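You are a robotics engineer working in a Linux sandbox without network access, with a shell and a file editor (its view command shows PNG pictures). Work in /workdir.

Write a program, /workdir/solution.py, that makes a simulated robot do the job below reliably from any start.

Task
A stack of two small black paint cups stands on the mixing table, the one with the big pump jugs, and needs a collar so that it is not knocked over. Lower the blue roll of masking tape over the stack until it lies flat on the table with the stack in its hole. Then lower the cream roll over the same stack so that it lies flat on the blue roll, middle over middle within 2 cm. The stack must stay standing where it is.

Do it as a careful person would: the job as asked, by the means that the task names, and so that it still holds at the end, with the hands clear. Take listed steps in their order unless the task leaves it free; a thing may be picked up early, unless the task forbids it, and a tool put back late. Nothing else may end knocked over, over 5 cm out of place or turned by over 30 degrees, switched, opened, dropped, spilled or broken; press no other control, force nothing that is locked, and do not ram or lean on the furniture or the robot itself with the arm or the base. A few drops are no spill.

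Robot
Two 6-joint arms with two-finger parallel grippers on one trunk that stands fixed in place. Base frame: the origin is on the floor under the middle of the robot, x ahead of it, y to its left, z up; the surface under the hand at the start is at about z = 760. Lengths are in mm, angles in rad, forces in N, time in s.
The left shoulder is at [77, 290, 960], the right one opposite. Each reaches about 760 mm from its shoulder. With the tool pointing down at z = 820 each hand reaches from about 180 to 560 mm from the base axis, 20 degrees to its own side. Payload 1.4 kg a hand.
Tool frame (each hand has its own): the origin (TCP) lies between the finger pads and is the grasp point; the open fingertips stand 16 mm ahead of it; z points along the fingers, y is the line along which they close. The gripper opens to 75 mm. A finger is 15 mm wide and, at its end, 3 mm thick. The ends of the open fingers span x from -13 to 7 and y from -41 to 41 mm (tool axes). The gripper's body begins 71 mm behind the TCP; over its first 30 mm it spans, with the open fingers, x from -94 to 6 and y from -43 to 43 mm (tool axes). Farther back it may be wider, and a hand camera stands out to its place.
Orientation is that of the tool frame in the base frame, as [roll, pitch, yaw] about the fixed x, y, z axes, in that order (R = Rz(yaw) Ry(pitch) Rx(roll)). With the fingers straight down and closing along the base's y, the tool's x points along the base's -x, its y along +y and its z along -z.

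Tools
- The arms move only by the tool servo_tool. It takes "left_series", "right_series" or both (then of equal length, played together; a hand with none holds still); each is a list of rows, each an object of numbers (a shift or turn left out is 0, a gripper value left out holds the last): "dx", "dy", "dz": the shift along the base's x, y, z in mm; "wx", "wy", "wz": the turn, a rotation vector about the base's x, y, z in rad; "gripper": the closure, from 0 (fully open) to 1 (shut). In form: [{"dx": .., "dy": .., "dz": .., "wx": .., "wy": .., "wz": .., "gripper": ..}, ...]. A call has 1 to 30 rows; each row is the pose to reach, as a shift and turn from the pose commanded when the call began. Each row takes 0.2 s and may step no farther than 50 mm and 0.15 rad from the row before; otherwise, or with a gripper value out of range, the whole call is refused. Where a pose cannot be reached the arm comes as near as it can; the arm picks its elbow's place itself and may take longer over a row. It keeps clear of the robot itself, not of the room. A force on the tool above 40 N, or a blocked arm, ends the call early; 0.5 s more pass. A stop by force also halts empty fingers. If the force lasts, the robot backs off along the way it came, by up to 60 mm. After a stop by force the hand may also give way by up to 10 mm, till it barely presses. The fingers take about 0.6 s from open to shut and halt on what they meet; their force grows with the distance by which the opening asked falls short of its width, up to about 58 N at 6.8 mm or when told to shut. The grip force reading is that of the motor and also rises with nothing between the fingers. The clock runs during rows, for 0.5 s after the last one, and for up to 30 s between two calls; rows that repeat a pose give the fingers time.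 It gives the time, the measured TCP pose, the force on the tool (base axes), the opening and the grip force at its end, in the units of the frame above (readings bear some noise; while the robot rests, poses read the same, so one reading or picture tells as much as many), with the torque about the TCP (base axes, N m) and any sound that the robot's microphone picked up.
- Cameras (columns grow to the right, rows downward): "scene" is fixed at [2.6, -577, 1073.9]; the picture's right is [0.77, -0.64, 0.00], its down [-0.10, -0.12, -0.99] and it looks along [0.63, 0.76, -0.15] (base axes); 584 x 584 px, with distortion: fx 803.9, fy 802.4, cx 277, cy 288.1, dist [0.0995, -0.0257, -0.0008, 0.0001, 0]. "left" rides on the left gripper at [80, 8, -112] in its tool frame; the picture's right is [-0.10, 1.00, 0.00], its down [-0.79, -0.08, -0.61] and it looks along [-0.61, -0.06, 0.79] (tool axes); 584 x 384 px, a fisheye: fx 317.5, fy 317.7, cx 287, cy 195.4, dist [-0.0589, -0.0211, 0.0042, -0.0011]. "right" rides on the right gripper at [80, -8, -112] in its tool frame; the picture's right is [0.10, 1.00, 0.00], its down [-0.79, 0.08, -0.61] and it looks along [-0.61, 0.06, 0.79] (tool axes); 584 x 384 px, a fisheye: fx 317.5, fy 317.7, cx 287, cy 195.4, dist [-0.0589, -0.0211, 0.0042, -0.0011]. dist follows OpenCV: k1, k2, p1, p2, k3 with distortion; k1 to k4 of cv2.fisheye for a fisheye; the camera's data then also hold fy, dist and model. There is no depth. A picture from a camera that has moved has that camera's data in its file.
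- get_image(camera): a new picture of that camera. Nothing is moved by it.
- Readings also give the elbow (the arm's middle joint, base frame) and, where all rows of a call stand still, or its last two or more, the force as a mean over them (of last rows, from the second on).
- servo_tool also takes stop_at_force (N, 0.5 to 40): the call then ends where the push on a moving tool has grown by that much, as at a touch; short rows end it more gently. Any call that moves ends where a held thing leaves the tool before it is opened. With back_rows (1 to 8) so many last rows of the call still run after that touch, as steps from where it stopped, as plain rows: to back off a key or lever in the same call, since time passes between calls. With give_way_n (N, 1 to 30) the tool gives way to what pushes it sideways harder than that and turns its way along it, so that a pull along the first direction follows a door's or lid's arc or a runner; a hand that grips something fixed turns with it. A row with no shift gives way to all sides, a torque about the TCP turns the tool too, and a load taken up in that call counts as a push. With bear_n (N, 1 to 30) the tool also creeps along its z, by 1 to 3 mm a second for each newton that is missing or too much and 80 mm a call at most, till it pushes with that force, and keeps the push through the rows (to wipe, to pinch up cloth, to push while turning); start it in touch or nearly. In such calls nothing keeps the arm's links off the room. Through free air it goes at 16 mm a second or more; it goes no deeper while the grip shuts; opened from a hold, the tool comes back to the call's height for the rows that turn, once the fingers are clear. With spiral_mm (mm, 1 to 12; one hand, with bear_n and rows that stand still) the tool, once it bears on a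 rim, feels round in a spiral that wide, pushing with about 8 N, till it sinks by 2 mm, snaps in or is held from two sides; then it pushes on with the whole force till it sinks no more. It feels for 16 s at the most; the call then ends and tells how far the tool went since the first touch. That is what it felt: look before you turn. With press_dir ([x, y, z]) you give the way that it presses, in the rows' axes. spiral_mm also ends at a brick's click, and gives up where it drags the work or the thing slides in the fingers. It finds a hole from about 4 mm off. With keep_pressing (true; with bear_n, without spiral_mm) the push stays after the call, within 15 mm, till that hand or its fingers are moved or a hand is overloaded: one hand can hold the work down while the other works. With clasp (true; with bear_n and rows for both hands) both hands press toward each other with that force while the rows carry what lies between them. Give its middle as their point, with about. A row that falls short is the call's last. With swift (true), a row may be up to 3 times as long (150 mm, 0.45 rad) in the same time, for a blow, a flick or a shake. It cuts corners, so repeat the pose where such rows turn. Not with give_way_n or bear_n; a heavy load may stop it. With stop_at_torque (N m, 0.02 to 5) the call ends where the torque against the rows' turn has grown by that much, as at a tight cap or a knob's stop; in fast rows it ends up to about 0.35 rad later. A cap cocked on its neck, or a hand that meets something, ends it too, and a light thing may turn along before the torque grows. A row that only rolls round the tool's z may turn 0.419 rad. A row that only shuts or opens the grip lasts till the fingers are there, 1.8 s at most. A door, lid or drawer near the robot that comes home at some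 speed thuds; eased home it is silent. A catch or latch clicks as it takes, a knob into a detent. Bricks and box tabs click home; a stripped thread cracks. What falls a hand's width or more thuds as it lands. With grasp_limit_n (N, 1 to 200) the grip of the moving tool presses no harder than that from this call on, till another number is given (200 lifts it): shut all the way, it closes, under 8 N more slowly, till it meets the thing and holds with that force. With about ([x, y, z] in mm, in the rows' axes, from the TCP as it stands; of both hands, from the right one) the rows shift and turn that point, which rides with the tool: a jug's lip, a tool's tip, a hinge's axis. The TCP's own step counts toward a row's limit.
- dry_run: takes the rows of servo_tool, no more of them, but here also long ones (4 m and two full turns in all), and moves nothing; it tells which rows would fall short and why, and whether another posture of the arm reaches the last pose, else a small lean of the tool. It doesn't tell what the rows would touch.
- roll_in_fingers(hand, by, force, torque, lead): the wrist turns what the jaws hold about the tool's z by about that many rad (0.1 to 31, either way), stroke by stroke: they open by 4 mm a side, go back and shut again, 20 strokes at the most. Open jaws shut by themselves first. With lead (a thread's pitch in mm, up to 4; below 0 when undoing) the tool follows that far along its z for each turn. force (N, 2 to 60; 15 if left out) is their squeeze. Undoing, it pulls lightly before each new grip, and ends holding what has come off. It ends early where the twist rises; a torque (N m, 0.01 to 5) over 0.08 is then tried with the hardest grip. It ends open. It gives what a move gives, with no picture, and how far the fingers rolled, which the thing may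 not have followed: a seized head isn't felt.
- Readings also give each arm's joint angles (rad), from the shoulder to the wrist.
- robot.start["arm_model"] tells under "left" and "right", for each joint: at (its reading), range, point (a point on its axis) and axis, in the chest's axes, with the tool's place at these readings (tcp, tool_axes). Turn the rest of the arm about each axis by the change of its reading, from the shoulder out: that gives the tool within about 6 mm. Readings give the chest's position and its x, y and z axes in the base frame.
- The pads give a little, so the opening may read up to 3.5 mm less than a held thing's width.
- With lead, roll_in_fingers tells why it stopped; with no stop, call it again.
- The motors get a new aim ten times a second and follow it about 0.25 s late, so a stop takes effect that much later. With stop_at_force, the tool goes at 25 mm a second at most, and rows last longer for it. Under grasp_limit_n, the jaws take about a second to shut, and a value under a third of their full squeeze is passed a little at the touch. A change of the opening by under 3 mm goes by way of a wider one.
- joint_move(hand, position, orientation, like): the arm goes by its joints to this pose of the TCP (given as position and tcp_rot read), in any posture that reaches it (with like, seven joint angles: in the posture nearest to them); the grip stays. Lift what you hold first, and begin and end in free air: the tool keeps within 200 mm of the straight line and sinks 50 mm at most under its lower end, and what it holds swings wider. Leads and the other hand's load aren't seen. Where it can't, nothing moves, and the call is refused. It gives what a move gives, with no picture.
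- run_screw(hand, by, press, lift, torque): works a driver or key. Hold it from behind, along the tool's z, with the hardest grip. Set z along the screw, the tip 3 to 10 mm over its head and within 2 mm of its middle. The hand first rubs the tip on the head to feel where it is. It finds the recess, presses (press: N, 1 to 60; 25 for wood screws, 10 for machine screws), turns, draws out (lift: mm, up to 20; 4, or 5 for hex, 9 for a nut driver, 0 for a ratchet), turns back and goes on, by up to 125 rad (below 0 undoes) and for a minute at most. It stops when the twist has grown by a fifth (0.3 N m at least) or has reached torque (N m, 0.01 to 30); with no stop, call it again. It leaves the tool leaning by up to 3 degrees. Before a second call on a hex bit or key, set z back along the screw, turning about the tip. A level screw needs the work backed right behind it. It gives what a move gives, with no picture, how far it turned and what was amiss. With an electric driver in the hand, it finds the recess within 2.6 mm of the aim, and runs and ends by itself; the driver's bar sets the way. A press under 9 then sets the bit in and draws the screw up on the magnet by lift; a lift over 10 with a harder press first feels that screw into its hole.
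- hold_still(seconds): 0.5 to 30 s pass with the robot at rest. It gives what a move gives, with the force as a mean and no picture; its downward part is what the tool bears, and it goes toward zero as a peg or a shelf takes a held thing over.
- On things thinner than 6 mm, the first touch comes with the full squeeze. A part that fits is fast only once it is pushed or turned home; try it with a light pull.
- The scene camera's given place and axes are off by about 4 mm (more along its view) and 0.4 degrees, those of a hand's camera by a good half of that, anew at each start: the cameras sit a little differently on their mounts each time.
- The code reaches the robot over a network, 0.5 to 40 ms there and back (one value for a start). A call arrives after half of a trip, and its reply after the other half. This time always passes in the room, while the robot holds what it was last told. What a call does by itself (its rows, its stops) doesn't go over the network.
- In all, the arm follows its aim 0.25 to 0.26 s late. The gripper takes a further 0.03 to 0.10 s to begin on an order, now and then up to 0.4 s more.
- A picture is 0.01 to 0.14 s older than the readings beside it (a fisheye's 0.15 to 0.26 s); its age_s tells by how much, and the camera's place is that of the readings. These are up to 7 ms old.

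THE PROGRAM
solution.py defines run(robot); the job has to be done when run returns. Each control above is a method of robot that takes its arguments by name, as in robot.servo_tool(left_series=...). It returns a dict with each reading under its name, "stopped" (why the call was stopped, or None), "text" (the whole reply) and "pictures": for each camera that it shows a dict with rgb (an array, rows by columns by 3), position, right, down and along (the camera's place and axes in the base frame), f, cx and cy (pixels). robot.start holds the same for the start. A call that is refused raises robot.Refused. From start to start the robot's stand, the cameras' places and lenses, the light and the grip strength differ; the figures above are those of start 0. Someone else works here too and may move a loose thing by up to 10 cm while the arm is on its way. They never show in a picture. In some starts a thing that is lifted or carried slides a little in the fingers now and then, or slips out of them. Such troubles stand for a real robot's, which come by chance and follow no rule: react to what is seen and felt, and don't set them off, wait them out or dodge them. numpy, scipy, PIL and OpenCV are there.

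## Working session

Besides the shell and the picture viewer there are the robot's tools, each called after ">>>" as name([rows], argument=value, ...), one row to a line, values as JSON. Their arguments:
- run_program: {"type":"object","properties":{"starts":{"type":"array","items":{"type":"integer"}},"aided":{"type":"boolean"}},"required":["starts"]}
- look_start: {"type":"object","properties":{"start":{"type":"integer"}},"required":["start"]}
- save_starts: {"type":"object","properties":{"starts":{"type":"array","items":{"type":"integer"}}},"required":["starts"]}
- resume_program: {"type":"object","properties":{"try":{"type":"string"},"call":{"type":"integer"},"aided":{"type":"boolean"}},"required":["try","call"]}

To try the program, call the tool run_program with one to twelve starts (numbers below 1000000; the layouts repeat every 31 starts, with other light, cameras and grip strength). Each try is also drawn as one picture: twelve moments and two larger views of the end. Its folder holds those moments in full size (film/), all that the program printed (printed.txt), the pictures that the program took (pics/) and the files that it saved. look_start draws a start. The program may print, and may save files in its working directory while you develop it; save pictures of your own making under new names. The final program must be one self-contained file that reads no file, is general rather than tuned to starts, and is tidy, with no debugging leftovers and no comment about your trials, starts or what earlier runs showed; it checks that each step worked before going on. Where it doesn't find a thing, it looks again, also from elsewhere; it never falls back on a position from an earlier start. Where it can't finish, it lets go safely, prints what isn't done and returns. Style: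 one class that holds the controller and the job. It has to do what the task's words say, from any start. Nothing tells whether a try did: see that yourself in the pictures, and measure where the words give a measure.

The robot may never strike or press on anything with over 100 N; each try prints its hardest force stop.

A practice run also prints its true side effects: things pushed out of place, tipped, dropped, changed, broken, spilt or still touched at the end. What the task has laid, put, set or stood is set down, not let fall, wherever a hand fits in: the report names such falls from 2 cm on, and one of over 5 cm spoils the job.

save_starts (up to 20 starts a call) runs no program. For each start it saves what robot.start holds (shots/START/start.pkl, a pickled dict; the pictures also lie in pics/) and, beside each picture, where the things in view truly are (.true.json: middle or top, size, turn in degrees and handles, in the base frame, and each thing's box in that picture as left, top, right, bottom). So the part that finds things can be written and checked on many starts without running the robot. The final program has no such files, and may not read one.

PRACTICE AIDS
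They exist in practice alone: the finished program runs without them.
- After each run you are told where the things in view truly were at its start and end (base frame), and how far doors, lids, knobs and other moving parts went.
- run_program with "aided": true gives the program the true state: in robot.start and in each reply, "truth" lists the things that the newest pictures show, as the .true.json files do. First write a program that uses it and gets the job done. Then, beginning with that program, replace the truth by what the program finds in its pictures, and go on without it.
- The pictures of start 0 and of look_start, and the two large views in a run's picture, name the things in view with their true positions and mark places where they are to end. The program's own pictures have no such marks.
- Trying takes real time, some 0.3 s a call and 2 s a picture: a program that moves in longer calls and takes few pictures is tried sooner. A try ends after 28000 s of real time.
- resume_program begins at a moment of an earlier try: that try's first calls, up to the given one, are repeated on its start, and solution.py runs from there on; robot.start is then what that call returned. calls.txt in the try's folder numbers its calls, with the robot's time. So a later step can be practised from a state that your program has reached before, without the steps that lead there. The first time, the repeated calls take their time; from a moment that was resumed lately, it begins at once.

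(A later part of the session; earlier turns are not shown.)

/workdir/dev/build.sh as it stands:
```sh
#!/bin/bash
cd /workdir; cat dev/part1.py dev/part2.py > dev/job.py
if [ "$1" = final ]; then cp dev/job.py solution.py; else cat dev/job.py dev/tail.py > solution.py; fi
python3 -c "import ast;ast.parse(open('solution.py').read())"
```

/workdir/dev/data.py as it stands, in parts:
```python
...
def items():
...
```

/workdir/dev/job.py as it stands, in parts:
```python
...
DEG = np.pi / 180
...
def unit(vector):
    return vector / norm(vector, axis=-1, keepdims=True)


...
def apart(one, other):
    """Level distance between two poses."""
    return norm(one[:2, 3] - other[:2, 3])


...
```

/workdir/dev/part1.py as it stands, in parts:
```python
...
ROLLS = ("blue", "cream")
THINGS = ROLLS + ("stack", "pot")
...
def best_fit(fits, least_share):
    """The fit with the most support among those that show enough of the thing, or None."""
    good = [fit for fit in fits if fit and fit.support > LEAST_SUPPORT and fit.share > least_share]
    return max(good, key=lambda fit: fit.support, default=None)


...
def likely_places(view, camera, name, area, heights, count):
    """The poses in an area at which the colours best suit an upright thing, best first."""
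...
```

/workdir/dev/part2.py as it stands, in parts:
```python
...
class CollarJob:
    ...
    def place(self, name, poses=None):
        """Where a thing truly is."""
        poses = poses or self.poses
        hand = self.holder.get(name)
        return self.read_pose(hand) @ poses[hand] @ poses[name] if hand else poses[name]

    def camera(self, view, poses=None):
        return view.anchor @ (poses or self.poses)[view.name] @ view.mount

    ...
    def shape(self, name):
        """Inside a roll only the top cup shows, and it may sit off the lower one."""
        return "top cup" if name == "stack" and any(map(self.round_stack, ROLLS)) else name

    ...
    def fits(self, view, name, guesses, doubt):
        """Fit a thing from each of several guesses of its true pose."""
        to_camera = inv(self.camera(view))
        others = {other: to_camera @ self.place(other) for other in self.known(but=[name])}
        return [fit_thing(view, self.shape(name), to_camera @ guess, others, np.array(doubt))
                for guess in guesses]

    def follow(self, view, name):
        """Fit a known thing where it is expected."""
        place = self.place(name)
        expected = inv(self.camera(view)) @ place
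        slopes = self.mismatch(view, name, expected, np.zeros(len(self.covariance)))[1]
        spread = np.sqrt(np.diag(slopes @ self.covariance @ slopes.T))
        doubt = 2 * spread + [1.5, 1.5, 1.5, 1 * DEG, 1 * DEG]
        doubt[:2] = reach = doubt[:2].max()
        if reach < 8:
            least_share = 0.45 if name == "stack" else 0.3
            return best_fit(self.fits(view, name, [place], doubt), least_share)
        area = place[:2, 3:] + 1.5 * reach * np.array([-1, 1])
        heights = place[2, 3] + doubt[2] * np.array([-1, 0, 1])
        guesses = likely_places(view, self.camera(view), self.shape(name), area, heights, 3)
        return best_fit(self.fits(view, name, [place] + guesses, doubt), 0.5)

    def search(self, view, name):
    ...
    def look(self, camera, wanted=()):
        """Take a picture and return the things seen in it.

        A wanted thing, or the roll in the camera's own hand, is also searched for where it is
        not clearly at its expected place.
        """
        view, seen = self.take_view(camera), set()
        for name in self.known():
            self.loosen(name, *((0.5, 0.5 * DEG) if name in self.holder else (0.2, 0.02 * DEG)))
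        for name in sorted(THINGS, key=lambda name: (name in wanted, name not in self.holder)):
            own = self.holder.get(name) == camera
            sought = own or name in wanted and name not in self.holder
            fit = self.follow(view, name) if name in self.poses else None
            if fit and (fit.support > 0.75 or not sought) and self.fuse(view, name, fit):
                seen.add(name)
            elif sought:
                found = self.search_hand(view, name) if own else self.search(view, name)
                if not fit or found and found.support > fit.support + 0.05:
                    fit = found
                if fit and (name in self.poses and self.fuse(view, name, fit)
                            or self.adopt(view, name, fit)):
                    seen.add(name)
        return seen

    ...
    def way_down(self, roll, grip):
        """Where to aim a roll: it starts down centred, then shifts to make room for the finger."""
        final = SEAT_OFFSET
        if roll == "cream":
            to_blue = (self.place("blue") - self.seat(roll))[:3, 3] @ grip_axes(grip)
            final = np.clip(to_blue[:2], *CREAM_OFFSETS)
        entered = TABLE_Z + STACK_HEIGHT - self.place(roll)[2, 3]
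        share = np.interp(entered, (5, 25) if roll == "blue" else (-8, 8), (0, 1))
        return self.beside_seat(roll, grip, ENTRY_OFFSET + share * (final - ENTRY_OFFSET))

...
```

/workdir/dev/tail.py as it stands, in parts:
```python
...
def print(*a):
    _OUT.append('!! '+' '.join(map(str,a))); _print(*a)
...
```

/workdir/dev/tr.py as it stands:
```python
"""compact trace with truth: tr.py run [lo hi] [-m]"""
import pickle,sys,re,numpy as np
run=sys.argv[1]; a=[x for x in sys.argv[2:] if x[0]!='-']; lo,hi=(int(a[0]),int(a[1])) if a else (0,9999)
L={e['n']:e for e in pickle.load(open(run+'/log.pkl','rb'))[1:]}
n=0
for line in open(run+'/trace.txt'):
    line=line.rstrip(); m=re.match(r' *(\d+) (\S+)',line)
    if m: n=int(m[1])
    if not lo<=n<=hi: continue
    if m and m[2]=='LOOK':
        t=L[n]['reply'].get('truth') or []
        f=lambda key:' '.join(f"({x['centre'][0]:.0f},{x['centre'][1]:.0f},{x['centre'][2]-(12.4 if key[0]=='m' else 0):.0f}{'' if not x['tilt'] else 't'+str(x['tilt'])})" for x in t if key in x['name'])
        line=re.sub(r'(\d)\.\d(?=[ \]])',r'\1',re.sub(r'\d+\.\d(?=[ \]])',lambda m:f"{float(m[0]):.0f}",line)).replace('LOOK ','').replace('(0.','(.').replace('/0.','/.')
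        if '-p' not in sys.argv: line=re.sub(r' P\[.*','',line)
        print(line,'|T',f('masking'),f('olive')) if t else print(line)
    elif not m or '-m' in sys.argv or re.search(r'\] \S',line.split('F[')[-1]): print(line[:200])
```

View /workdir/dev/show.png

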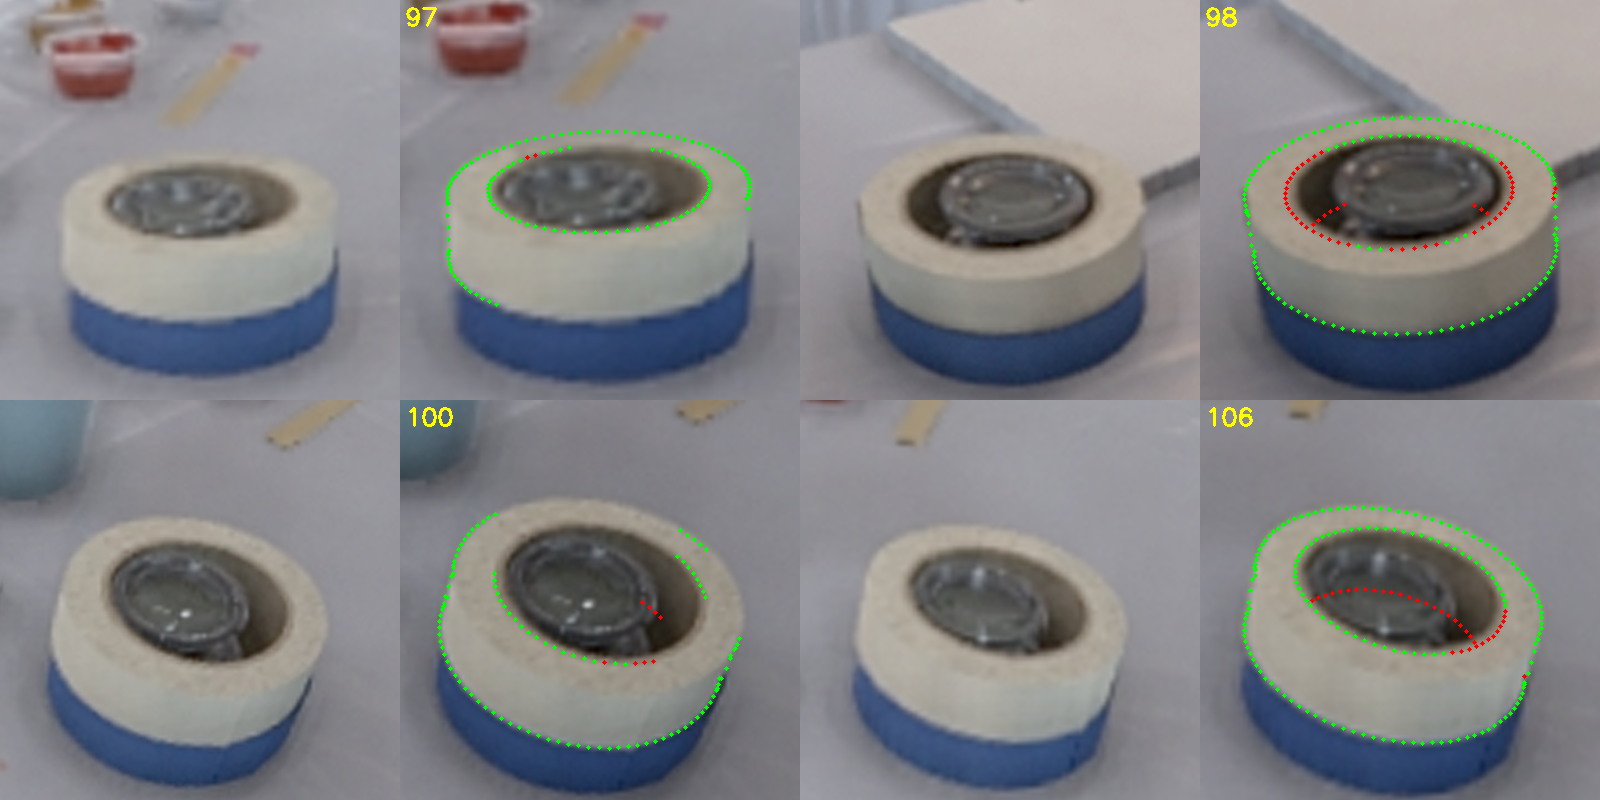

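```bash
cd /workdir && python3 - <<'EOF'
import pickle,glob
for r in sorted(glob.glob('runs/01[67]_*')):
    L=pickle.load(open(r+'/log.pkl','rb')); print(r,any('wanted' in e for e in L),any(e['kind']=='grasp' for e in L),end='; ')
EOF
time dev/rp.sh base runs/017_start* runs/018_start*; python3 dev/t17.py base -e
```

```text
runs/016_start6 False False; runs/016_start7 False False; runs/016_start8 False False; runs/017_start10 True True; runs/017_start11 True True; runs/017_start12 True True; runs/017_start13 True True; runs/017_start14 True True; runs/017_start15 True True; runs/017_start16 True True; runs/017_start17 True True; runs/017_start18 True True; runs/017_start9 True True; 
Still running in the background as job /tmp/bash_jobs.1000/1c213f6f54fc (pid 4185).
```

```bash
cd /workdir && tail -n +2 /tmp/bash_jobs.1000/1c213f6f54fc/stdout; cat /tmp/bash_jobs.1000/1c213f6f54fc/stderr; cat > dev/t18.py <<'EOF'
"""when do rolls leave the hand"""
import sys,pickle,numpy as np
for run in sys.argv[1:]:
    L=pickle.load(open(run+'/log.pkl','rb')); held={}; out=[]
    for e in L[1:]:
        if e['kind']!='servo_tool': continue
        r=e['reply']
        for h in ('left','right'):
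            rows=e['kw'].get(h+'_series')
            if not rows: continue
            g=rows[-1].get('gripper')
            if g==1 and 10<r[h+'_grip_width']<28: held[h]=(r['t'],np.array(r[h+'_position']))
            elif h in held and g is not None: out.append(f"ok {r['t']-held.pop(h)[0]:.0f}s")
            elif h in held and (r[h+'_grip_width']<10 or 'left the tool' in str(r['stopped'])):
                t,p=held.pop(h); out.append(f"LOST n{e['n']} {r['t']-t:.1f}s d{np.round(r[h+'_position']-p)}")
    if 'LOST' in ''.join(out): print(run[5:],' | '.join(out))
EOF
python3 dev/t18.py runs/01[678]_start*
```

```text
blue pre  0.9 1.6 1.3 1.4 1.6 1.0 0.6 0.5 0.6 0.5 1.2 1.2 1.2 0.4 0.7 1.3 0.6 0.6 1.8 1.1 0.2 0.5 | rms 1.04
blue post 1.0 2.9 1.3 1.3 2.4 1.7 1.2 1.4 0.8 1.1 0.8 1.7 1.2 1.1 1.1 1.5 1.1 0.6 1.3 1.8 0.6 0.9 | rms 1.41
cream pre  1.1 3.6 1.2 3.7 0.1 0.6 0.6 0.8 1.3 0.5 0.7 0.9 0.5 0.0 4.1 4.3 0.7 1.0 0.7 2.4 1.2 1.1 | rms 1.90
cream post 1.8 3.5 1.0 6.0 1.2 1.8 1.0 1.6 2.0 1.0 2.2 2.9 1.3 1.6 4.4 4.3 1.4 1.0 1.0 3.4 1.5 1.1 | rms 2.53
final cs/bcs/cs/bc cs/bc/c/bcs cs/bc/c/bcs cs/bc/cs cs/bcs/c/bcs cs/bc/c cs/bcs/c cs/bc/c/bcs cs/bcs/c cs/bc/cs/bcs cs/bc/c/bcs cs/bcs/c/bc cs/cs/c/bc cs/bc/c/bcs cs/c/c/bcs cs/bc/c/bcs cs/cs/c/bc cs/bc/c/bc cs/bc/cs/bc cs/c/cs/cs cs/bcs/c/bcs cs/c/c/bcs
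   017_start13 97 left s+(0.57/1.00) c-GATED(0.84/0.71) c+(0.84/0.71) READOPT cream p-GATED(0.65/0.52)
   017_start13 98 right s+(0.60/1.00) c-GATED(0.74/0.90) c+(0.74/0.90) READOPT cream p+(0.73/1.00)
   017_start15 97 left s+(0.60/0.77) c-GATED(0.81/0.58) c+(0.81/0.58) READOPT cream
   017_start15 98 right p+(0.73/0.74) c-GATED(0.81/0.93) c-GATED(0.81/0.93) c+(0.81/0.93) READOPT cream
   017_start16 119 left s+(0.63/1.00) c-GATED(0.83/0.73) c+(0.83/0.73) READOPT cream
   017_start16 120 right p+(0.77/1.00) c-GATED(0.78/0.90) c+(0.78/0.90) READOPT cream
   017_start18 136 left c-GATED(0.87/0.85) c-GATED(0.87/0.85) c+(0.87/0.85) READOPT cream
   017_start18 162 left s+(0.66/0.54) c-GATED(0.79/0.68) c+(0.79/0.68) READOPT cream
   017_start18 163 right p+(0.73/0.84) c-GATED(0.81/0.93) c+(0.81/0.93) READOPT cream
   018_start23 99 left s-GATED(0.72/1.00) c+(0.99/0.56) p+(1.00/0.61)
   018_start28 97 left s+(0.59/0.79) p+(1.00/0.60) c-GATED(0.99/0.71) c-GATED(0.99/0.71) c+(0.99/0.71) READOPT cream

real	10m55.350s
user	20m14.847s
sys	0m26.459s
016_start7 LOST n16 1.9s d[-7. -4. 34.] | LOST n38 1.9s d[-4. -3. 37.] | ok 45s | ok 30s
016_start8 LOST n19 7.9s d[-92. -95.  57.] | ok 40s | ok 28s
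017_start16 LOST n16 1.9s d[-6.  5. 30.] | ok 33s | ok 29s
017_start17 LOST n17 3.2s d[ 2. -1. 63.] | LOST n37 1.9s d[-6.  5. 32.] | ok 32s | ok 27s
017_start18 LOST n17 3.5s d[ 2. -2. 71.] | LOST n37 2.4s d[-5. -3. 34.] | LOST n58 2.0s d[-3. -2. 36.] | ok 40s | ok 29s
018_start26 ok 36s | LOST n68 1.9s d[-8.  5. 30.] | ok 27s
```

```bash
cd /workdir && python3 dev/tr.py runs/017_start18 126 146 -m | cut -c1-200; python3 - <<'EOF'
import pickle,glob,numpy as np
res={}
for f in sorted(glob.glob('dev/rp_base[01].pkl')): res.update(pickle.load(open(f,'rb')))
for run in ('runs/017_start11','runs/017_start13','runs/018_start23','runs/018_start24'):
    print(run)
    for x in res[run]['rows']:
        if x[0]=='cream': print('  ',x[1],x[2],round(x[3]),np.round(x[4],1),x[5])
EOF
```

```text
126 left b[440 -88 759]0.1d C[625 117 775]0.1d(.70/.93) s[444 -95 759] |T (436,-94,760) (620,110,776) (440,-100,796) (440,-100,771)
127 t222.8 l d[-1.4 -0.1 -13.9] -> [592.8, 66.9, 811.3] w45.4 F[-0 1 3]
128 left b[440 -88 759]0.1d C[625 116 775]0.1d(.71/.89) s[444 -95 759] |T (436,-94,760) (620,110,776) (440,-100,796) (440,-100,771)
129 t226.0 l d[0.0 0.0 0.0] -> [592.3, 66.3, 809.4] w18.1 F[-5 3 2]
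130 t228.0 l d[0.0 0.0 55.2] -> [582.9, 70.8, 839.0] w18.1 F[-0 1 -4]
131 t229.3 l d[6.9 -3.3 25.8] -> [593.3, 66.5, 878.9] w18.1 F[-5 2 -2]
132 left b[440 -88 759]0.1d(1.00/.22) C*[623 119 844]1.6d(.84/.86) s[444 -95 759] |T (436,-94,760) (617,112,845t2) (440,-100,796) (440,-100,771)
133 t233.3 l d[-151.3 -120.2 -12.5] -> [441.0, -52.8, 858.9] w18.1 F[4 -3 -1]
134 left B[440 -88 759]0.0d(.91/.53) C*[480 -8 823]0.5d(.90/.85) S[444 -96 759](.84/.85) |T (436,-94,760) (477,-13,823t2) (440,-100,796) (440,-100,771)
135 t236.4 l d[-41.7 -84.8 1.0] -> [399.9, -140.1, 870.9] w18.0 F[-3 6 -2]
136 left b[440 -88 759]0.0d(.86/.36) C*[440 -97 834]5.3d(.87/.85) s[444 -96 759](.42/.46) |T (436,-94,760) (438,-100,835t5) (440,-100,796) (440,-100,771)
137 right B[440 -88 759]0.1d(.89/.73) C*[440 -97 835]4.7d(.64/.98) S[444 -96 759](.76/.66) |T (436,-94,760) (438,-100,835t5) (440,-100,796) (440,-100,771)
138 scene B[440 -88 759]0.2d(.90/.78) c*[440 -97 835]4.7d(.52/1.00) S[443 -95 759](.77/.67) |T (436,-94,760) (438,-100,835t5) (440,-100,796) (440,-100,771)
LINEUP head -46 cost 5.7
139 t241.4 l d[2.1 -0.4 -9.0] -> [402.1, -141.0, 861.4] w18.0 F[-4 7 -1]
140 left B[440 -88 759]0.2d(.89/.36) C*[441 -96 825]2.4d(.86/.85) s[443 -96 759] |T (436,-94,760) (438,-101,826t3) (440,-100,796) (440,-100,771)
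141 t243.2 l d[0.7 -0.5 -9.0] -> [402.1, -141.1, 852.6] w18.0 F[-5 5 -1]
142 left B[440 -88 759]0.2d(.84/.34) C*[441 -95 816]1.0d(.88/.86) s[443 -96 759](.94/.25) |T (436,-94,760) (438,-101,817t1) (440,-100,796) (440,-100,771)
143 t245.0 l d[0.7 -0.5 -9.0] -> [403.1, -141.3, 844.0] w18.0 F[-5 5 -1]
144 left B[440 -88 759]0.2d(.81/.34) C*[441 -96 808]0.6d(.90/.85) s[443 -96 759](1.00/.30) |T (436,-94,760) (438,-101,809t1) (440,-100,796) (440,-100,771)
145 t247.0 l d[-0.9 0.6 -9.0] -> [402.0, -143.3, 838.8] w17.9 F[-4 6 -0]
146 left B[440 -88 759]0.2d(.77/.33) C*[441 -97 803]0.5d(.86/.86) s[443 -96 759](1.00/.36) |T (436,-94,760) (439,-102,804t1) (440,-100,796) (440,-100,771)
runs/017_start11
   72 left 834 [-0.1  3.2] c+(0.86/0.87)
   73 right 834 [0.  2.8] b+(0.75/0.78) p+(0.69/0.89) s+(0.57/0.65)
   74 scene 834 [-0.6  3.5] c+(0.91/1.00) b+(0.96/0.81) p+(0.75/1.00) s+(0.90/1.00)
   76 left 829 [-0.2  3.8] c+(0.84/0.87)
   78 left 821 [-0.6  3.7] c+(0.85/0.87)
   80 left 812 [-0.5  3.5] c+(0.88/0.87)
   82 left 803 [0.1 3.5] c+(0.85/0.87)
   84 left 790 [-0.4  0.6] c+(0.92/0.77) s+(0.78/0.55)
   86 left 786 [-1.2  0.7] c+(0.89/0.79) s+(0.74/0.63)
runs/017_start13
   72 left 835 [-1.3  2.9] c+(0.88/0.84)
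   73 right 835 [-1.2  2.6] b+(0.89/0.75) p+(0.74/1.00) s+(0.64/0.63)
   74 scene 835 [-0.7  3.9] c+(0.92/1.00) b+(0.96/0.80) p+(0.73/1.00) s+(0.93/0.86)
   76 left 826 [-0.7  3.4] c+(0.86/0.83)
   78 left 820 [-0.3  3.9] c+(0.86/0.84)
   80 left 811 [-0.   3.7] c+(0.89/0.84)
   82 left 803 [-0.6  3.3] c+(0.82/0.85)
   84 left 794 [-1.2  3.8] c+(0.91/0.75)
   86 left 786 [-3.4  5. ] c+(0.96/0.75) s+(0.83/0.52)
runs/018_start23
   72 left 835 [-0.3  3.6] c+(0.87/0.84)
   73 right 835 [-0.3  3.4] b+(0.92/0.76) p+(0.76/0.89) s+(0.72/0.66)
   74 scene 835 [-0.3  3.5] b+(0.67/0.40)
   76 left 824 [-0.5  3.6] c+(0.90/0.83)
   78 left 815 [0.4 4.1] c+(0.93/0.83)
   80 left 810 [0.4 3.5] c+(0.93/0.83)
   82 left 802 [0.9 4.3] c+(0.85/0.84)
   84 left 795 [0.6 3.1] c+(0.96/0.75)
   86 left 792 [-0.3  3.4] c+(0.97/0.75)
   88 left 786 [-3.4  2.8] c+(0.93/0.75) s+(0.68/0.78)
runs/018_start24
   72 left 835 [-0.6  3.7] c+(0.88/0.79)
   73 right 835 [-0.5  3.4] b+(0.87/0.77) p+(0.68/0.92) s+(0.64/0.68)
   74 scene 835 [-1.6  3.8] c+(0.88/1.00) b+(0.96/0.81) p+(0.66/1.00) s+(0.82/1.00)
   76 left 830 [-2.1  3.3] c+(0.87/0.79)
   78 left 821 [-2.3  4.2] c+(0.86/0.79)
   80 left 812 [-1.7  3.9] c+(0.90/0.79)
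   82 left 803 [-1.7  4. ] c+(0.84/0.76)
   84 left 795 [-2.6  3.4] c+(0.91/0.71)
   86 left 786 [-1.9  3.7] c+(0.90/0.71)
```

```bash
cd /workdir && python3 dev/tr.py runs/018_start23 40 78 | cut -c1-200 | grep -v "^ 6[0-6]"; python3 dev/t6.py runs/018_start23 "top cup" 50,53,54,55,70,73
```

```text
 40 left B*[381 -103 767]0.3d(.90/.58) c[566 111 776]0.4d S[386 -101 760](.77/.73) |T (386,-102,768t1) (570,110,776) (390,-100,796) (390,-100,771)
 42 left B*[381 -104 761]0.3d(.89/.61) c[566 111 776]0.4d S[386 -101 760](.77/.78) |T (385,-103,761t1) (570,110,776) (390,-100,796) (390,-100,771)
 49 left B[380 -103 760]0.6d(.78/.56) c[567 110 776]0.4d S[393 -98 760](.76/1.00) |T (385,-103,760) (570,110,776) (396,-97,796) (390,-100,771)
 52 scene b[380 -103 760]0.6d(.63/.42) C[567 110 776]0.4d(.90/1.00) s[392 -98 760](.54/.81) |T (385,-103,760) (570,110,776) (396,-97,796) (390,-100,771)
 53 left B[381 -104 760]0.5d(.90/.76) C[566 110 775]0.4d(.76/1.00) S[393 -99 760](.86/1.00) |T (385,-103,760) (570,110,776) (396,-97,796) (390,-100,771)
 54 right B[381 -104 760]0.2d(.94/.77) C[566 110 775]0.4d(.77/.71) S[392 -98 760](.72/1.00) |T (385,-103,760) (570,110,776) (396,-97,796) (390,-100,771)
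PLAN cream left side -1 head -21 lean 31 cost 2.6
 56 left b[381 -104 760]0.2d(.88/.37) C[566 110 775]0.4d(.79/1.00) S[393 -98 760](.96/.75) |T (385,-103,760) (570,110,776) (396,-97,796) (390,-100,771)
 58 left b[381 -104 760]0.2d C[567 110 775]0.4d(.82/.91) s[393 -98 760] |T (385,-103,760) (570,110,776) (396,-97,796) (390,-100,771)
 68 left b[381 -104 760]0.2d C*[564 112 833]2.1d(.90/.85) s[393 -99 760] |T (385,-103,760) (568,110,833t2) (396,-97,796) (390,-100,771)
 70 left B[382 -104 760]0.2d(.84/.62) C*[440 -19 828]2.0d(.90/.84) S[393 -99 760](.78/.87) |T (385,-103,760) (443,-21,827t2) (396,-97,796) (390,-100,771)
 72 left b[382 -104 760]0.2d(.92/.45) C*[390 -96 838]1.1d(.87/.84) s[393 -99 760](.69/.19) |T (385,-103,760) (394,-98,835t2) (396,-97,796) (390,-100,771)
 73 right B[382 -104 760]0.1d(.92/.76) c*[390 -96 838]1.1d(.55/.96) S[392 -99 760](.72/.66) |T (385,-103,760) (394,-98,835t2) (396,-97,796) (390,-100,771)
 74 scene B[382 -104 760]0.2d(.67/.40) c*[390 -96 838]1.1d(.44/1.00) s[392 -99 760](.42/.47) |T (385,-103,760) (394,-98,835t2) (396,-97,796) (390,-100,771)
LINEUP head -50 cost 5.2
 76 left b[382 -104 760]0.2d(.89/.41) C*[388 -96 828]1.0d(.90/.83) s[392 -99 760](.31/.38) |T (385,-103,760) (392,-98,824t1) (396,-97,796) (390,-100,771)
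 78 left b[382 -104 760]0.2d(.93/.38) C*[391 -99 819]0.9d(.93/.83) s[392 -99 760](.87/.22) |T (385,-103,760) (394,-101,815t1) (396,-97,796) (390,-100,771)Traceback (most recent call last):
  File "/workdir/dev/t6.py", line 13, in <module>
    e=[e for e in L if e.get('n')==n][0]; v=view_of(e)
                                            ~~~~~~~^^^
  File "/workdir/dev/t6.py", line 9, in view_of
    c=e['camera']; v=make_view(e['reply']['pictures'][c],*(() if c=='scene' else (e['anchor'],e['opening']))); v.name=c; return v
      ~^^^^^^^^^^
KeyError: 'camera'
```

```bash
cd /workdir && python3 - <<'EOF'
s=open('dev/part2.py').read()
def rep(a,b):
    global s
    assert s.count(a)==1,(s.count(a),a)
    s=s.replace(a,b)
rep('''        """Fit a known thing where it is expected."""
''','''        """Fit a known thing where it is expected; a part of it will do if that matches well."""
''')
rep("""        if reach < 8:
            least_share = 0.45 if name == "stack" else 0.3
            return best_fit(self.fits(view, name, [place], doubt), least_share)
        area = place[:2, 3:] + 1.5 * reach * np.array([-1, 1])
        heights = place[2, 3] + doubt[2] * np.array([-1, 0, 1])
        guesses = likely_places(view, self.camera(view), self.shape(name), area, heights, 3)
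        return best_fit(self.fits(view, name, [place] + guesses, doubt), 0.5)
""","""        fits = self.fits(view, name, [place], doubt)
        fit = best_fit(fits, 0.24 if name in ROLLS else 0.45)
        if reach < 8 or name in ROLLS and fit and fit.support > 0.78:
            return fit
        area = place[:2, 3:] + 1.5 * reach * np.array([-1, 1])
        heights = place[2, 3] + doubt[2] * np.array([-1, 0, 1])
        guesses = likely_places(view, self.camera(view), self.shape(name), area, heights, 3)
        return best_fit(fits + self.fits(view, name, guesses, doubt), 0.5)
""")
rep("""        for name in sorted(THINGS, key=lambda name: (name in wanted, name not in self.holder)):
""","""        # Things that fit well and are not in doubt come first: they pin down the camera.
        for name in sorted(THINGS, key=lambda name: (self.shape(name) == "top cup", name in wanted,
                                                     name not in self.holder)):
""")
rep('(5, 25) if roll == "blue" else (-8, 8)','(5, 25) if roll == "blue" else (0, 12)')
open('dev/part2.py','w').write(s)
EOF
dev/build.sh; (dev/rp.sh v1 runs/017_start* runs/018_start*; python3 dev/t17.py base; python3 dev/t17.py v1 -e) > dev/rp.out 2>&1
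```

```text
(no output)
```

```bash
cd /workdir && cat dev/rp.out
```

```text
== base 22
blue pre  0.9 1.6 1.3 1.4 1.6 1.0 0.6 0.5 0.6 0.5 1.2 1.2 1.2 0.4 0.7 1.3 0.6 0.6 1.8 1.1 0.2 0.5 | rms 1.04
blue post 1.0 2.9 1.3 1.3 2.4 1.7 1.2 1.4 0.8 1.1 0.8 1.7 1.2 1.1 1.1 1.5 1.1 0.6 1.3 1.8 0.6 0.9 | rms 1.41
cream pre  1.1 3.6 1.2 3.7 0.1 0.6 0.6 0.8 1.3 0.5 0.7 0.9 0.5 0.0 4.1 4.3 0.7 1.0 0.7 2.4 1.2 1.1 | rms 1.90
cream post 1.8 3.5 1.0 6.0 1.2 1.8 1.0 1.6 2.0 1.0 2.2 2.9 1.3 1.6 4.4 4.3 1.4 1.0 1.0 3.4 1.5 1.1 | rms 2.53
final cs/bcs/cs/bc cs/bc/c/bcs cs/bc/c/bcs cs/bc/cs cs/bcs/c/bcs cs/bc/c cs/bcs/c cs/bc/c/bcs cs/bcs/c cs/bc/cs/bcs cs/bc/c/bcs cs/bcs/c/bc cs/cs/c/bc cs/bc/c/bcs cs/c/c/bcs cs/bc/c/bcs cs/cs/c/bc cs/bc/c/bc cs/bc/cs/bc cs/c/cs/cs cs/bcs/c/bcs cs/c/c/bcs
== v1 22
blue pre  0.9 1.6 1.2 1.4 1.6 1.0 0.7 0.6 0.6 0.5 1.2 1.3 1.3 0.2 0.7 1.3 0.6 0.6 1.7 1.2 0.0 0.6 | rms 1.04
blue post 1.4 2.8 1.3 1.3 2.4 1.6 1.3 1.4 0.9 1.2 0.9 1.7 1.2 1.1 1.4 1.5 1.1 0.6 1.2 1.9 0.6 0.8 | rms 1.43
cream pre  1.0 0.4 1.1 1.0 0.5 0.7 0.6 0.9 1.1 0.5 0.6 0.7 0.6 0.2 2.4 0.9 0.5 1.2 0.5 1.5 1.1 1.1 | rms 0.98
cream post 1.4 0.8 0.9 1.6 0.9 1.8 1.0 1.1 1.5 0.7 1.2 1.2 0.9 1.6 2.0 1.4 1.4 1.2 0.8 2.2 1.3 1.0 | rms 1.33
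final cs/bcs/bc/bc cs/bc/bc/bcs cs/bc/bc/bcs cs/bc/c/bcs cs/bcs/c/bcs cs/bcs/c/bc cs/bcs/bc/bcs cs/bc/c/cs cs/bc/c/bcs cs/bc/bc/bcs cs/bcs/c/bcs cs/bcs/c/bcs cs/cs/cs/bc cs/bc/c/bcs cs/c/c/bcs cs/bc/bc/bcs cs/cs/c/bc cs/bc/bc/bcs cs/bc/bc/bcs cs/c/bcs/bcs cs/bcs/c/bcs cs/c/c/bcs
   017_start17 140 left p+(0.60/0.52) c-GATED(0.92/0.79) c-GATED(0.92/0.79) c+(0.92/0.79) READOPT cream
   017_start18 136 left c-GATED(0.87/0.85) c-GATED(0.87/0.85) c+(0.87/0.85) READOPT cream b+(0.86/0.36)
```

```bash
cd /workdir && cat > dev/t19.py <<'EOF'
"""top cup nudge against the grip"""
import sys; sys.path.insert(0,'dev')
import pickle,re
from job import *
def tops(e): 
    return [np.array(x['centre'][:2]) for x in e['reply'].get('truth') or [] if x['name']=='cup lid' and abs(x['centre'][2]-809)<4 and x['centre'][0]<520]
for run in sys.argv[1:]:
    L=pickle.load(open(run+'/log.pkl','rb')); G=[e for e in L if e['kind']=='get_image' and 'holder' in e]
    t0=[t for e in G for t in tops(e)][0]
    for i,(a,b) in enumerate(zip(G,G[1:])):
        for roll,h in a['holder'].items():
            if roll in b['holder'] or a['places'][roll][2,3]>800 or apart(a['places'][roll],a['places']['stack'])>25: continue
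            T=a['tools'][h]; lean=np.arccos(-T[2,2])/DEG
            last=[t for e in G[:i+1] for t in tops(e)][-1]; nxt=[t for e in G[i+1:] for t in tops(e)][0]
            tr=lambda e:min((np.array(x['centre']) for x in e['reply']['truth'] if x['name']=='masking tape'),key=lambda c:norm(c-a['places'][roll][:3,3]-[0,0,12]))
            f=T[:2,1]*np.sign((T[:2,3]-a['places'][roll][:2,3])@T[:2,1]); f/=norm(f); ah=unit(T[:2,2])
            P=inv(a['poses'][roll])[:3,3]
            if roll=='blue' or '-c' in sys.argv or norm(nxt-last)>1: print(f"{run[5:]:12} {roll:5} {h:5} lean {lean:.0f} tcp over roll {P[2]:.1f} off(ahead,fing) {(tr(b)[:2]-t0)@ah:.1f} {(tr(b)[:2]-t0)@f:.1f}  nudged before {norm(last-t0):.0f} at release {(nxt-last)@ah:.1f} {(nxt-last)@f:.1f}")
EOF
python3 dev/t19.py runs/01[678]_start* | sort -k5,5n
```

```text
017_start18  cream left  lean 26 tcp over roll 25.0 off(ahead,fing) -2.8 1.4  nudged before 0 at release -0.1 -4.2
018_start29  blue  left  lean 27 tcp over roll 27.0 off(ahead,fing) -1.3 7.1  nudged before 0 at release -0.0 -6.7
016_start8   blue  right lean 29 tcp over roll 25.6 off(ahead,fing) 0.5 3.6  nudged before 0 at release 0.5 -7.1
016_start7   blue  right lean 31 tcp over roll 26.9 off(ahead,fing) -1.6 4.8  nudged before 0 at release 0.2 -5.0
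017_start14  blue  left  lean 31 tcp over roll 26.0 off(ahead,fing) -0.9 7.6  nudged before 0 at release 0.6 -3.1
017_start15  blue  right lean 31 tcp over roll 27.1 off(ahead,fing) -0.2 6.4  nudged before 0 at release 0.6 -4.2
017_start16  blue  left  lean 31 tcp over roll 26.5 off(ahead,fing) 0.5 6.4  nudged before 0 at release 0.6 -4.4
017_start18  blue  right lean 31 tcp over roll 25.9 off(ahead,fing) 0.5 7.2  nudged before 0 at release 0.0 0.0
018_start22  blue  left  lean 31 tcp over roll 24.6 off(ahead,fing) 0.6 7.2  nudged before 0 at release 0.7 -5.3
018_start23  blue  left  lean 31 tcp over roll 24.5 off(ahead,fing) 0.2 5.8  nudged before 0 at release 0.3 -6.7
018_start24  blue  left  lean 31 tcp over roll 26.3 off(ahead,fing) -0.1 8.1  nudged before 0 at release 0.3 -4.5
018_start27  blue  left  lean 31 tcp over roll 25.0 off(ahead,fing) 0.6 7.2  nudged before 0 at release 0.7 -5.3
018_start28  blue  left  lean 31 tcp over roll 26.7 off(ahead,fing) 1.6 5.4  nudged before 0 at release 0.6 -5.3
018_start30  blue  left  lean 31 tcp over roll 25.8 off(ahead,fing) 0.1 8.1  nudged before 0 at release 0.2 -4.5
016_start6   blue  right lean 32 tcp over roll 27.2 off(ahead,fing) 0.7 5.8  nudged before 0 at release 0.5 -4.2
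017_start11  blue  left  lean 32 tcp over roll 25.5 off(ahead,fing) 2.5 5.9  nudged before 0 at release 0.7 -7.6
017_start12  blue  right lean 32 tcp over roll 24.2 off(ahead,fing) 0.5 7.2  nudged before 0 at release 0.5 -4.2
017_start17  blue  left  lean 32 tcp over roll 25.4 off(ahead,fing) 1.2 6.3  nudged before 0 at release 0.5 -3.1
018_start25  blue  left  lean 32 tcp over roll 24.2 off(ahead,fing) -0.3 6.7  nudged before 0 at release -0.3 -3.6
018_start19  blue  left  lean 34 tcp over roll 26.2 off(ahead,fing) 0.1 6.7  nudged before 0 at release 0.4 -5.4
018_start20  blue  left  lean 34 tcp over roll 26.1 off(ahead,fing) 1.4 7.7  nudged before 0 at release 0.2 -4.5
017_start10  blue  left  lean 35 tcp over roll 27.6 off(ahead,fing) 1.1 7.1  nudged before 0 at release -0.1 -4.5
017_start12  cream left  lean 35 tcp over roll 25.1 off(ahead,fing) 3.6 3.4  nudged before 4 at release -0.0 -1.4
017_start13  blue  left  lean 35 tcp over roll 23.3 off(ahead,fing) 1.1 7.1  nudged before 0 at release 0.7 -6.3
018_start26  blue  left  lean 35 tcp over roll 26.2 off(ahead,fing) 1.9 6.8  nudged before 0 at release 0.7 -5.3
017_start9   blue  left  lean 37 tcp over roll 24.0 off(ahead,fing) 0.9 7.8  nudged before 0 at release 0.5 -4.4
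018_start21  blue  left  lean 37 tcp over roll 26.0 off(ahead,fing) 0.9 7.1  nudged before 0 at release 0.0 0.0
```

```bash
cd /workdir && ls dev; for r in runs/00[89]_start0 runs/01[0-5]_start0; do echo "== $r"; ls $r | tr '\n' ' '; head -c 900 $r/printed.txt; done
```

```text
build.sh
c1.png
cand_blue_cream_stack_pot.pkl
ch.py
crop1.py
data.pkl
data.py
dims.py
err.pkl
ev.py
fr.py
job.py
kin.py
m_right.png
m_scene.png
mont.py
ov.py
part1.py
part1_v2.py
part1_v3.py
part2.py
part2_v1.py
part2_v2.py
part2_v3.py
replay.py
rp.out
rp.sh
rp_base0.pkl
rp_base1.pkl
rp_v10.pkl
rp_v11.pkl
show.png
show.py
summ.py
t1.py
t10.py
t11.py
t12.py
t13.py
t14.py
t15.py
t16.py
t17.py
t18.py
t19.py
t2.py
t3.py
t4.py
t5.py
t6.py
t7.py
t8.py
t9.py
tail.py
tr.py
truthlog.py
vis0.py
== runs/008_start0
calls.txt film film.png pics printed.txt solution.py start ([422.5, -49.6, 789.6], 18.2, 57.8) [([445.0, -94.0, 773.0], 1), ([440.0, -100.0, 796.0], 0), ([440.0, -100.0, 771.0], 0)]
open 17 ([422.6, -49.7, 789.6], 18.7, 14.9) [([445.0, -94.0, 773.0], 1), ([441.0, -101.0, 796.0], 0), ([440.0, -100.0, 771.0], 0)]
open 18.5 ([422.8, -49.9, 789.6], 32.2, 0.0) [([445.0, -93.0, 772.0], 0), ([441.0, -101.0, 771.0], 0), ([445.0, -106.0, 796.0], 0)]
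open 20 ([422.5, -49.6, 789.6], 20.3, 0.1) [([445.0, -94.0, 772.0], 0), ([441.0, -101.0, 771.0], 0), ([445.0, -106.0, 796.0], 0)]
open 21.5 ([422.5, -49.8, 789.5], 21.1, 0.0) [([445.0, -94.0, 772.0], 0), ([441.0, -101.0, 771.0], 0), ([445.0, -106.0, 796.0], 0)]
open 23 ([420.8, -51.2, 788.0], 23.2, 0.1) [([445.0, -94.0, 772.0], 0), ([441.0, -101.0, 771.0], 0), ([445.0, -106.0, 796.0], 0)]
up ([418.8, -52.8, 788.0], 23.2, 0.0) [([445.0, -94.0, 772.0], 0), ([441.0, -101.0, 771.0], 0), ([445.0, -106.0, 796== runs/009_start0
calls.txt film film.png pics printed.txt solution.py start (51.5, [422.5, -49.6, 789.6], 18.2, 57.8) [([445.0, -94.0, 773.0], 1), ([440.0, -100.0, 796.0], 0), ([440.0, -100.0, 771.0], 0)]
open (52.4, [422.4, -49.5, 789.6], 23.4, 0.0) [([445.0, -94.0, 772.0], 0), ([441.0, -101.0, 771.0], 0), ([445.0, -106.0, 796.0], 0)]
.3, -0.4]
right_mean force: [-0.75, 0.06, -0.1]
right_moment: [-0.01, -0.02, -0.03]
right_grip_width: 23.4
right_gripper_force: 0.0
right_joint angles: [0.637, 0.569, 0.0, 1.957, 0.066, 1.674, 0.073]
right_elbow: [190.5, -204.6, 1182.6]
right joints allow a turn about the tool's z of: [1.92, -2.094]
chest position: [-0.0, -0.1, 959.9]
chest axes: [[1.0, 0.0, 0.0], [0.0, 1.0, 0.0], [0.0, 0.0, 1.0]]
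wait (54.0, [422.4, -49.5, 789.6], 23.4, 0.2) [([445.0, -94.0, 772.0], 0), ([441.0, -101.0, 771.0], 0), ([445.0, -106.0, 796.0], 0)]
up (55.1, [418.3, -53.2, 796.3], 23.4, 0.0) [([445.0, -94.0, 772.0], 0), ([441.0, -101.0, 771.0], == runs/010_start0
calls.txt film film.png pics printed.txt solution.py start (51.5, [422.5, -49.6, 789.6], 18.2, 57.8) [([445.0, -94.0, 773.0], 1), ([440.0, -100.0, 796.0], 0), ([440.0, -100.0, 771.0], 0)]
open (54.9, [422.2, -50.5, 789.4], 23.5, 0.0) [([445.0, -94.0, 772.0], 0), ([441.0, -101.0, 771.0], 0), ([445.0, -107.0, 796.0], 0)]
wait (56.5, [422.2, -50.5, 789.4], 23.5, 0.0) [([445.0, -94.0, 772.0], 0), ([441.0, -101.0, 771.0], 0), ([445.0, -107.0, 796.0], 0)]
up (57.6, [418.4, -53.2, 797.3], 23.5, 0.1) [([445.0, -94.0, 772.0], 0), ([441.0, -101.0, 771.0], 0), ([445.0, -107.0, 796.0], 0)]
up (58.8, [418.8, -53.5, 811.9], 23.5, 0.1) [([445.0, -94.0, 772.0], 0), ([445.0, -107.0, 796.0], 0), ([441.0, -101.0, 771.0], 0)]
up (59.9, [419.2, -53.1, 856.8], 23.5, 0.1) [([445.0, -94.0, 772.0], 0), ([445.0, -107.0, 796.0], 0), ([441.0, -101.0, 771.0], 0)]
24.5 61.1 24.3
26 62.4 26.0
28 63.6 28.3
30 64.8 30.3
34 66.0 33.9
30 66.9 29.8
28 68.1 27.9
27 69.3 27.1
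== runs/011_start0
calls.txt film film.png pics printed.txt solution.py open (52.4, [422.4, -49.5, 789.6], 26.4, 0.0) [([445.0, -94.0, 772.0], 0), ([441.0, -101.0, 771.0], 0), ([445.0, -106.0, 796.0], 0)]
== runs/012_start0
calls.txt film film.png pics printed.txt solution.py ease (52.7, [422.5, -49.5, 789.6], 19.1, 10.1) [([445.0, -94.0, 773.0], 1), ([441.0, -101.0, 796.0], 0), ([440.0, -100.0, 771.0], 0)]
open (54.0, [422.7, -49.8, 789.6], 22.1, 0.1) [([445.0, -94.0, 772.0], 0), ([441.0, -102.0, 771.0], 0), ([446.0, -107.0, 796.0], 0)]
== runs/013_start0
calls.txt film film.png pics printed.txt solution.py 10 14.5 {} pushed 0.0 then 0.0 10.0 13.8 0.9 [595.6, -10.4, 801.4]
10 17 {} pushed 0.0 then 0.0 10.2 16.8 1.0 [598.9, -12.6, 804.7]
10 20 {} pushed 0.0 then 0.0 10.2 19.7 0.9 [600.3, -14.0, 804.3]
0 5 {} pushed 0.0 then 0.0 0.0 6.0 1.3 [601.4, -16.1, 803.6]
10 12 {} pushed 0.0 then 0.0 10.1 12.3 1.2 [600.4, -19.3, 798.9]
10 15 {'grasp_limit_n': 2} pushed 0.0 then 0.0 10.0 15.0 1.0 [602.9, -19.9, 802.0]
== runs/014_start0
calls.txt film film.png pics printed.txt solution.py 10 14.5 {} pushed 6.996 then 3.074 10.2 15.0 0.9 [563.2, 8.1, 798.0]
10 17 {} pushed 3.074 then 3.604 9.8 16.5 1.0 [558.9, 11.1, 798.5]
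10 12 {} pushed 1.696 then 2.7560000000000002 9.5 11.8 1.2 [553.5, 13.7, 798.0]
0 5 {} pushed 0.848 then 7.526 0.0 6.2 1.3 [543.3, 18.4, 798.0]
== runs/015_start0
calls.txt film film.png pics printed.txt solution.py ease (52.8, [422.4, -49.5, 789.6], 19.3, 5.8) [([445.0, -94.0, 773.0], 1), ([441.0, -101.0, 796.0], 0), ([440.0, -100.0, 771.0], 0)]
wait (54.4, [422.3, -49.3, 789.6], 19.3, 5.2) [([445.0, -94.0, 773.0], 1), ([441.0, -101.0, 796.0], 0), ([440.0, -100.0, 771.0], 0)]
open (55.8, [422.7, -49.8, 789.6], 21.8, 0.1) [([445.0, -93.0, 772.0], 0), ([441.0, -102.0, 771.0], 0), ([446.0, -108.0, 796.0], 0)]
```

```bash
cd /workdir && cat > dev/t20.py <<'EOF'
import sys,pickle,numpy as np
for run in sys.argv[1:]:
    L=pickle.load(open(run+'/log.pkl','rb')); S=[e for e in L if e['kind']=='servo_tool']
    for a,b,c in zip(S,S[1:],S[2:]):
        for h in ('left','right'):
            rows=b['kw'].get(h+'_series')
            if rows and 'dx' not in rows[0] and 0.6<rows[0]['gripper']<1 and a['reply'][h+'_position'][2]<800:
                A,B,C=a['reply'],b['reply'],c['reply']
                print(run[5:],h,'w',A[h+'_grip_width'],'F',A[h+'_gripper_force'],'ask %.1f'%(75*(1-rows[0]['gripper'])),'->',B[h+'_grip_width'],C[h+'_grip_width'],'dt %.1f'%(B['t']-A['t']),'moved',np.round(np.array(B[h+'_position'])-A[h+'_position'],1),np.round(np.array(C[h+'_position'])-B[h+'_position'],1),A[h+'_wrist_force'])
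EOF
python3 dev/t20.py runs/017_start{9,12,14,18} runs/018_start{19,21,22,25,29}
```

```text
017_start9 left w 18.0 F 50.4 ask 23.0 -> 22.8 22.8 dt 1.3 moved [ 0.1 -0.6  0.3] [-1.9  3.6 10. ] [-1.0, 1.3, 1.6]
017_start12 right w 15.7 F 56.8 ask 20.7 -> 20.8 20.8 dt 1.3 moved [1.2 0.5 0.6] [-2.1 -1.3 17.8] [-1.5, -1.3, 0.8]
017_start14 left w 17.6 F 54.1 ask 22.6 -> 22.5 22.5 dt 1.5 moved [ 0.9 -1.4  0.4] [-3.5  5.4  9.3] [-0.7, 0.5, 2.2]
017_start18 right w 16.6 F 57.4 ask 21.6 -> 21.5 21.5 dt 1.5 moved [0.7 0.7 0.4] [-1.9 -1.7 16.8] [-1.1, -1.3, 1.3]
018_start19 left w 18.1 F 50.6 ask 23.1 -> 23.1 23.1 dt 1.3 moved [0.1 0.  0.1] [-1.1  1.9 11.3] [-0.7, 1.5, 0.7]
018_start21 left w 16.1 F 58.5 ask 21.1 -> 21.1 21.1 dt 1.5 moved [ 0.2  0.1 -0.1] [-2.7  4.2 10.8] [0.1, -0.4, 0.4]
018_start22 left w 18.3 F 55.7 ask 23.3 -> 22.9 22.9 dt 1.6 moved [ 0.2 -0.4  0.2] [-1.4  2.7 13. ] [-0.5, 1.4, 1.5]
018_start25 left w 18.3 F 57.1 ask 23.3 -> 23.0 23.0 dt 1.5 moved [-0.2  0.   0.1] [-2.1  3.2 11.2] [-0.2, -0.5, 1.4]
018_start29 left w 15.9 F 54.0 ask 20.9 -> 20.9 20.9 dt 1.3 moved [ 0.  -0.1 -0.1] [-1.2  2.4 12.8] [0.7, 0.7, -0.3]
```

```bash
cd /workdir && for r in 009 010 011 012 014 015; do echo "== $r"; grep -n "servo_tool\|def \|hold" runs/${r}_start0/solution.py | cut -c1-220 | head -12; done; tail -n 12 runs/010_start0/printed.txt | cut -c1-100; cat runs/015_start0/printed.txt | tail -3 | cut -c1-200
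```

```text
== 009
1:def run(robot):
2:    def tr(tag,r=None):
6:    r=robot.servo_tool(right_series=[{'gripper':1-23.2/75}]); tr('open',r); print(r['text'][-400:])
7:    r=robot.hold_still(seconds=1); tr('wait',r)
9:        r=robot.servo_tool(right_series=[{'dz':5},{'dz':10},{'dz':15}]); tr('up',r)
== 010
1:def run(robot):
2:    def tr(tag,r=None):
6:    r=robot.servo_tool(right_series=[{'gripper':1-w/75,'dz':0.1*k} for k,w in enumerate((13,14.5,16,17,18,19,20,21,22,23))]); tr('open',r)
7:    r=robot.hold_still(seconds=1); tr('wait',r)
9:        r=robot.servo_tool(right_series=[{'dz':5},{'dz':10},{'dz':15}]); tr('up',r)
10:    r=robot.servo_tool(right_series=[{'dz':15},{'dz':30},{'dz':45}]); tr('up',r)
12:        r=robot.servo_tool(right_series=[{'gripper':1-w/75,'dz':0.1}]); print(w,r['t'],r['right_grip_width'])
== 011
1:def run(robot):
2:    def tr(tag,r=None):
5:    r=robot.servo_tool(right_series=[{'gripper':1-26/75}]); tr('open',r)
== 012
1:def run(robot):
2:    def tr(tag,r=None):
5:    r=robot.servo_tool(right_series=[{'gripper':1-17.5/75}]); tr('ease',r)
6:    r=robot.servo_tool(right_series=[{'gripper':1-22.3/75}]); tr('open',r)
== 014
2:def run(robot):
4:    def roll():
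8:    def mv(d,dz=0,n=3,g=None):
9:        r=robot.servo_tool(right_series=[dict(dx=o[0]*d*k/n,dy=o[1]*d*k/n,dz=dz*k/n,**({} if g is None else {'gripper':1-g/75})) for k in list(range(1,n+1))+[n]])
12:    def grip(w,**k): return robot.servo_tool(right_series=[{'gripper':1-w/75}],**k)
== 015
1:def run(robot):
2:    def tr(tag,r=None):
5:    r=robot.servo_tool(right_series=[{'gripper':1}]*4,grasp_limit_n=1); tr('ease',r)
6:    r=robot.hold_still(seconds=1); tr('wait',r)
7:    r=robot.servo_tool(right_series=[{'gripper':1-23.5/75}]); tr('open',r)
up (57.6, [418.4, -53.2, 797.3], 23.5, 0.1) [([445.0, -94.0, 772.0], 0), ([441.0, -101.0, 771.0], 0)
up (58.8, [418.8, -53.5, 811.9], 23.5, 0.1) [([445.0, -94.0, 772.0], 0), ([445.0, -107.0, 796.0], 0)
up (59.9, [419.2, -53.1, 856.8], 23.5, 0.1) [([445.0, -94.0, 772.0], 0), ([445.0, -107.0, 796.0], 0)
24.5 61.1 24.3
26 62.4 26.0
28 63.6 28.3
30 64.8 30.3
34 66.0 33.9
30 66.9 29.8
28 68.1 27.9
27 69.3 27.1
26 70.6 26.0
ease (52.8, [422.4, -49.5, 789.6], 19.3, 5.8) [([445.0, -94.0, 773.0], 1), ([441.0, -101.0, 796.0], 0), ([440.0, -100.0, 771.0], 0)]
wait (54.4, [422.3, -49.3, 789.6], 19.3, 5.2) [([445.0, -94.0, 773.0], 1), ([441.0, -101.0, 796.0], 0), ([440.0, -100.0, 771.0], 0)]
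open (55.8, [422.7, -49.8, 789.6], 21.8, 0.1) [([445.0, -93.0, 772.0], 0), ([441.0, -102.0, 771.0], 0), ([446.0, -108.0, 796.0], 0)]
```

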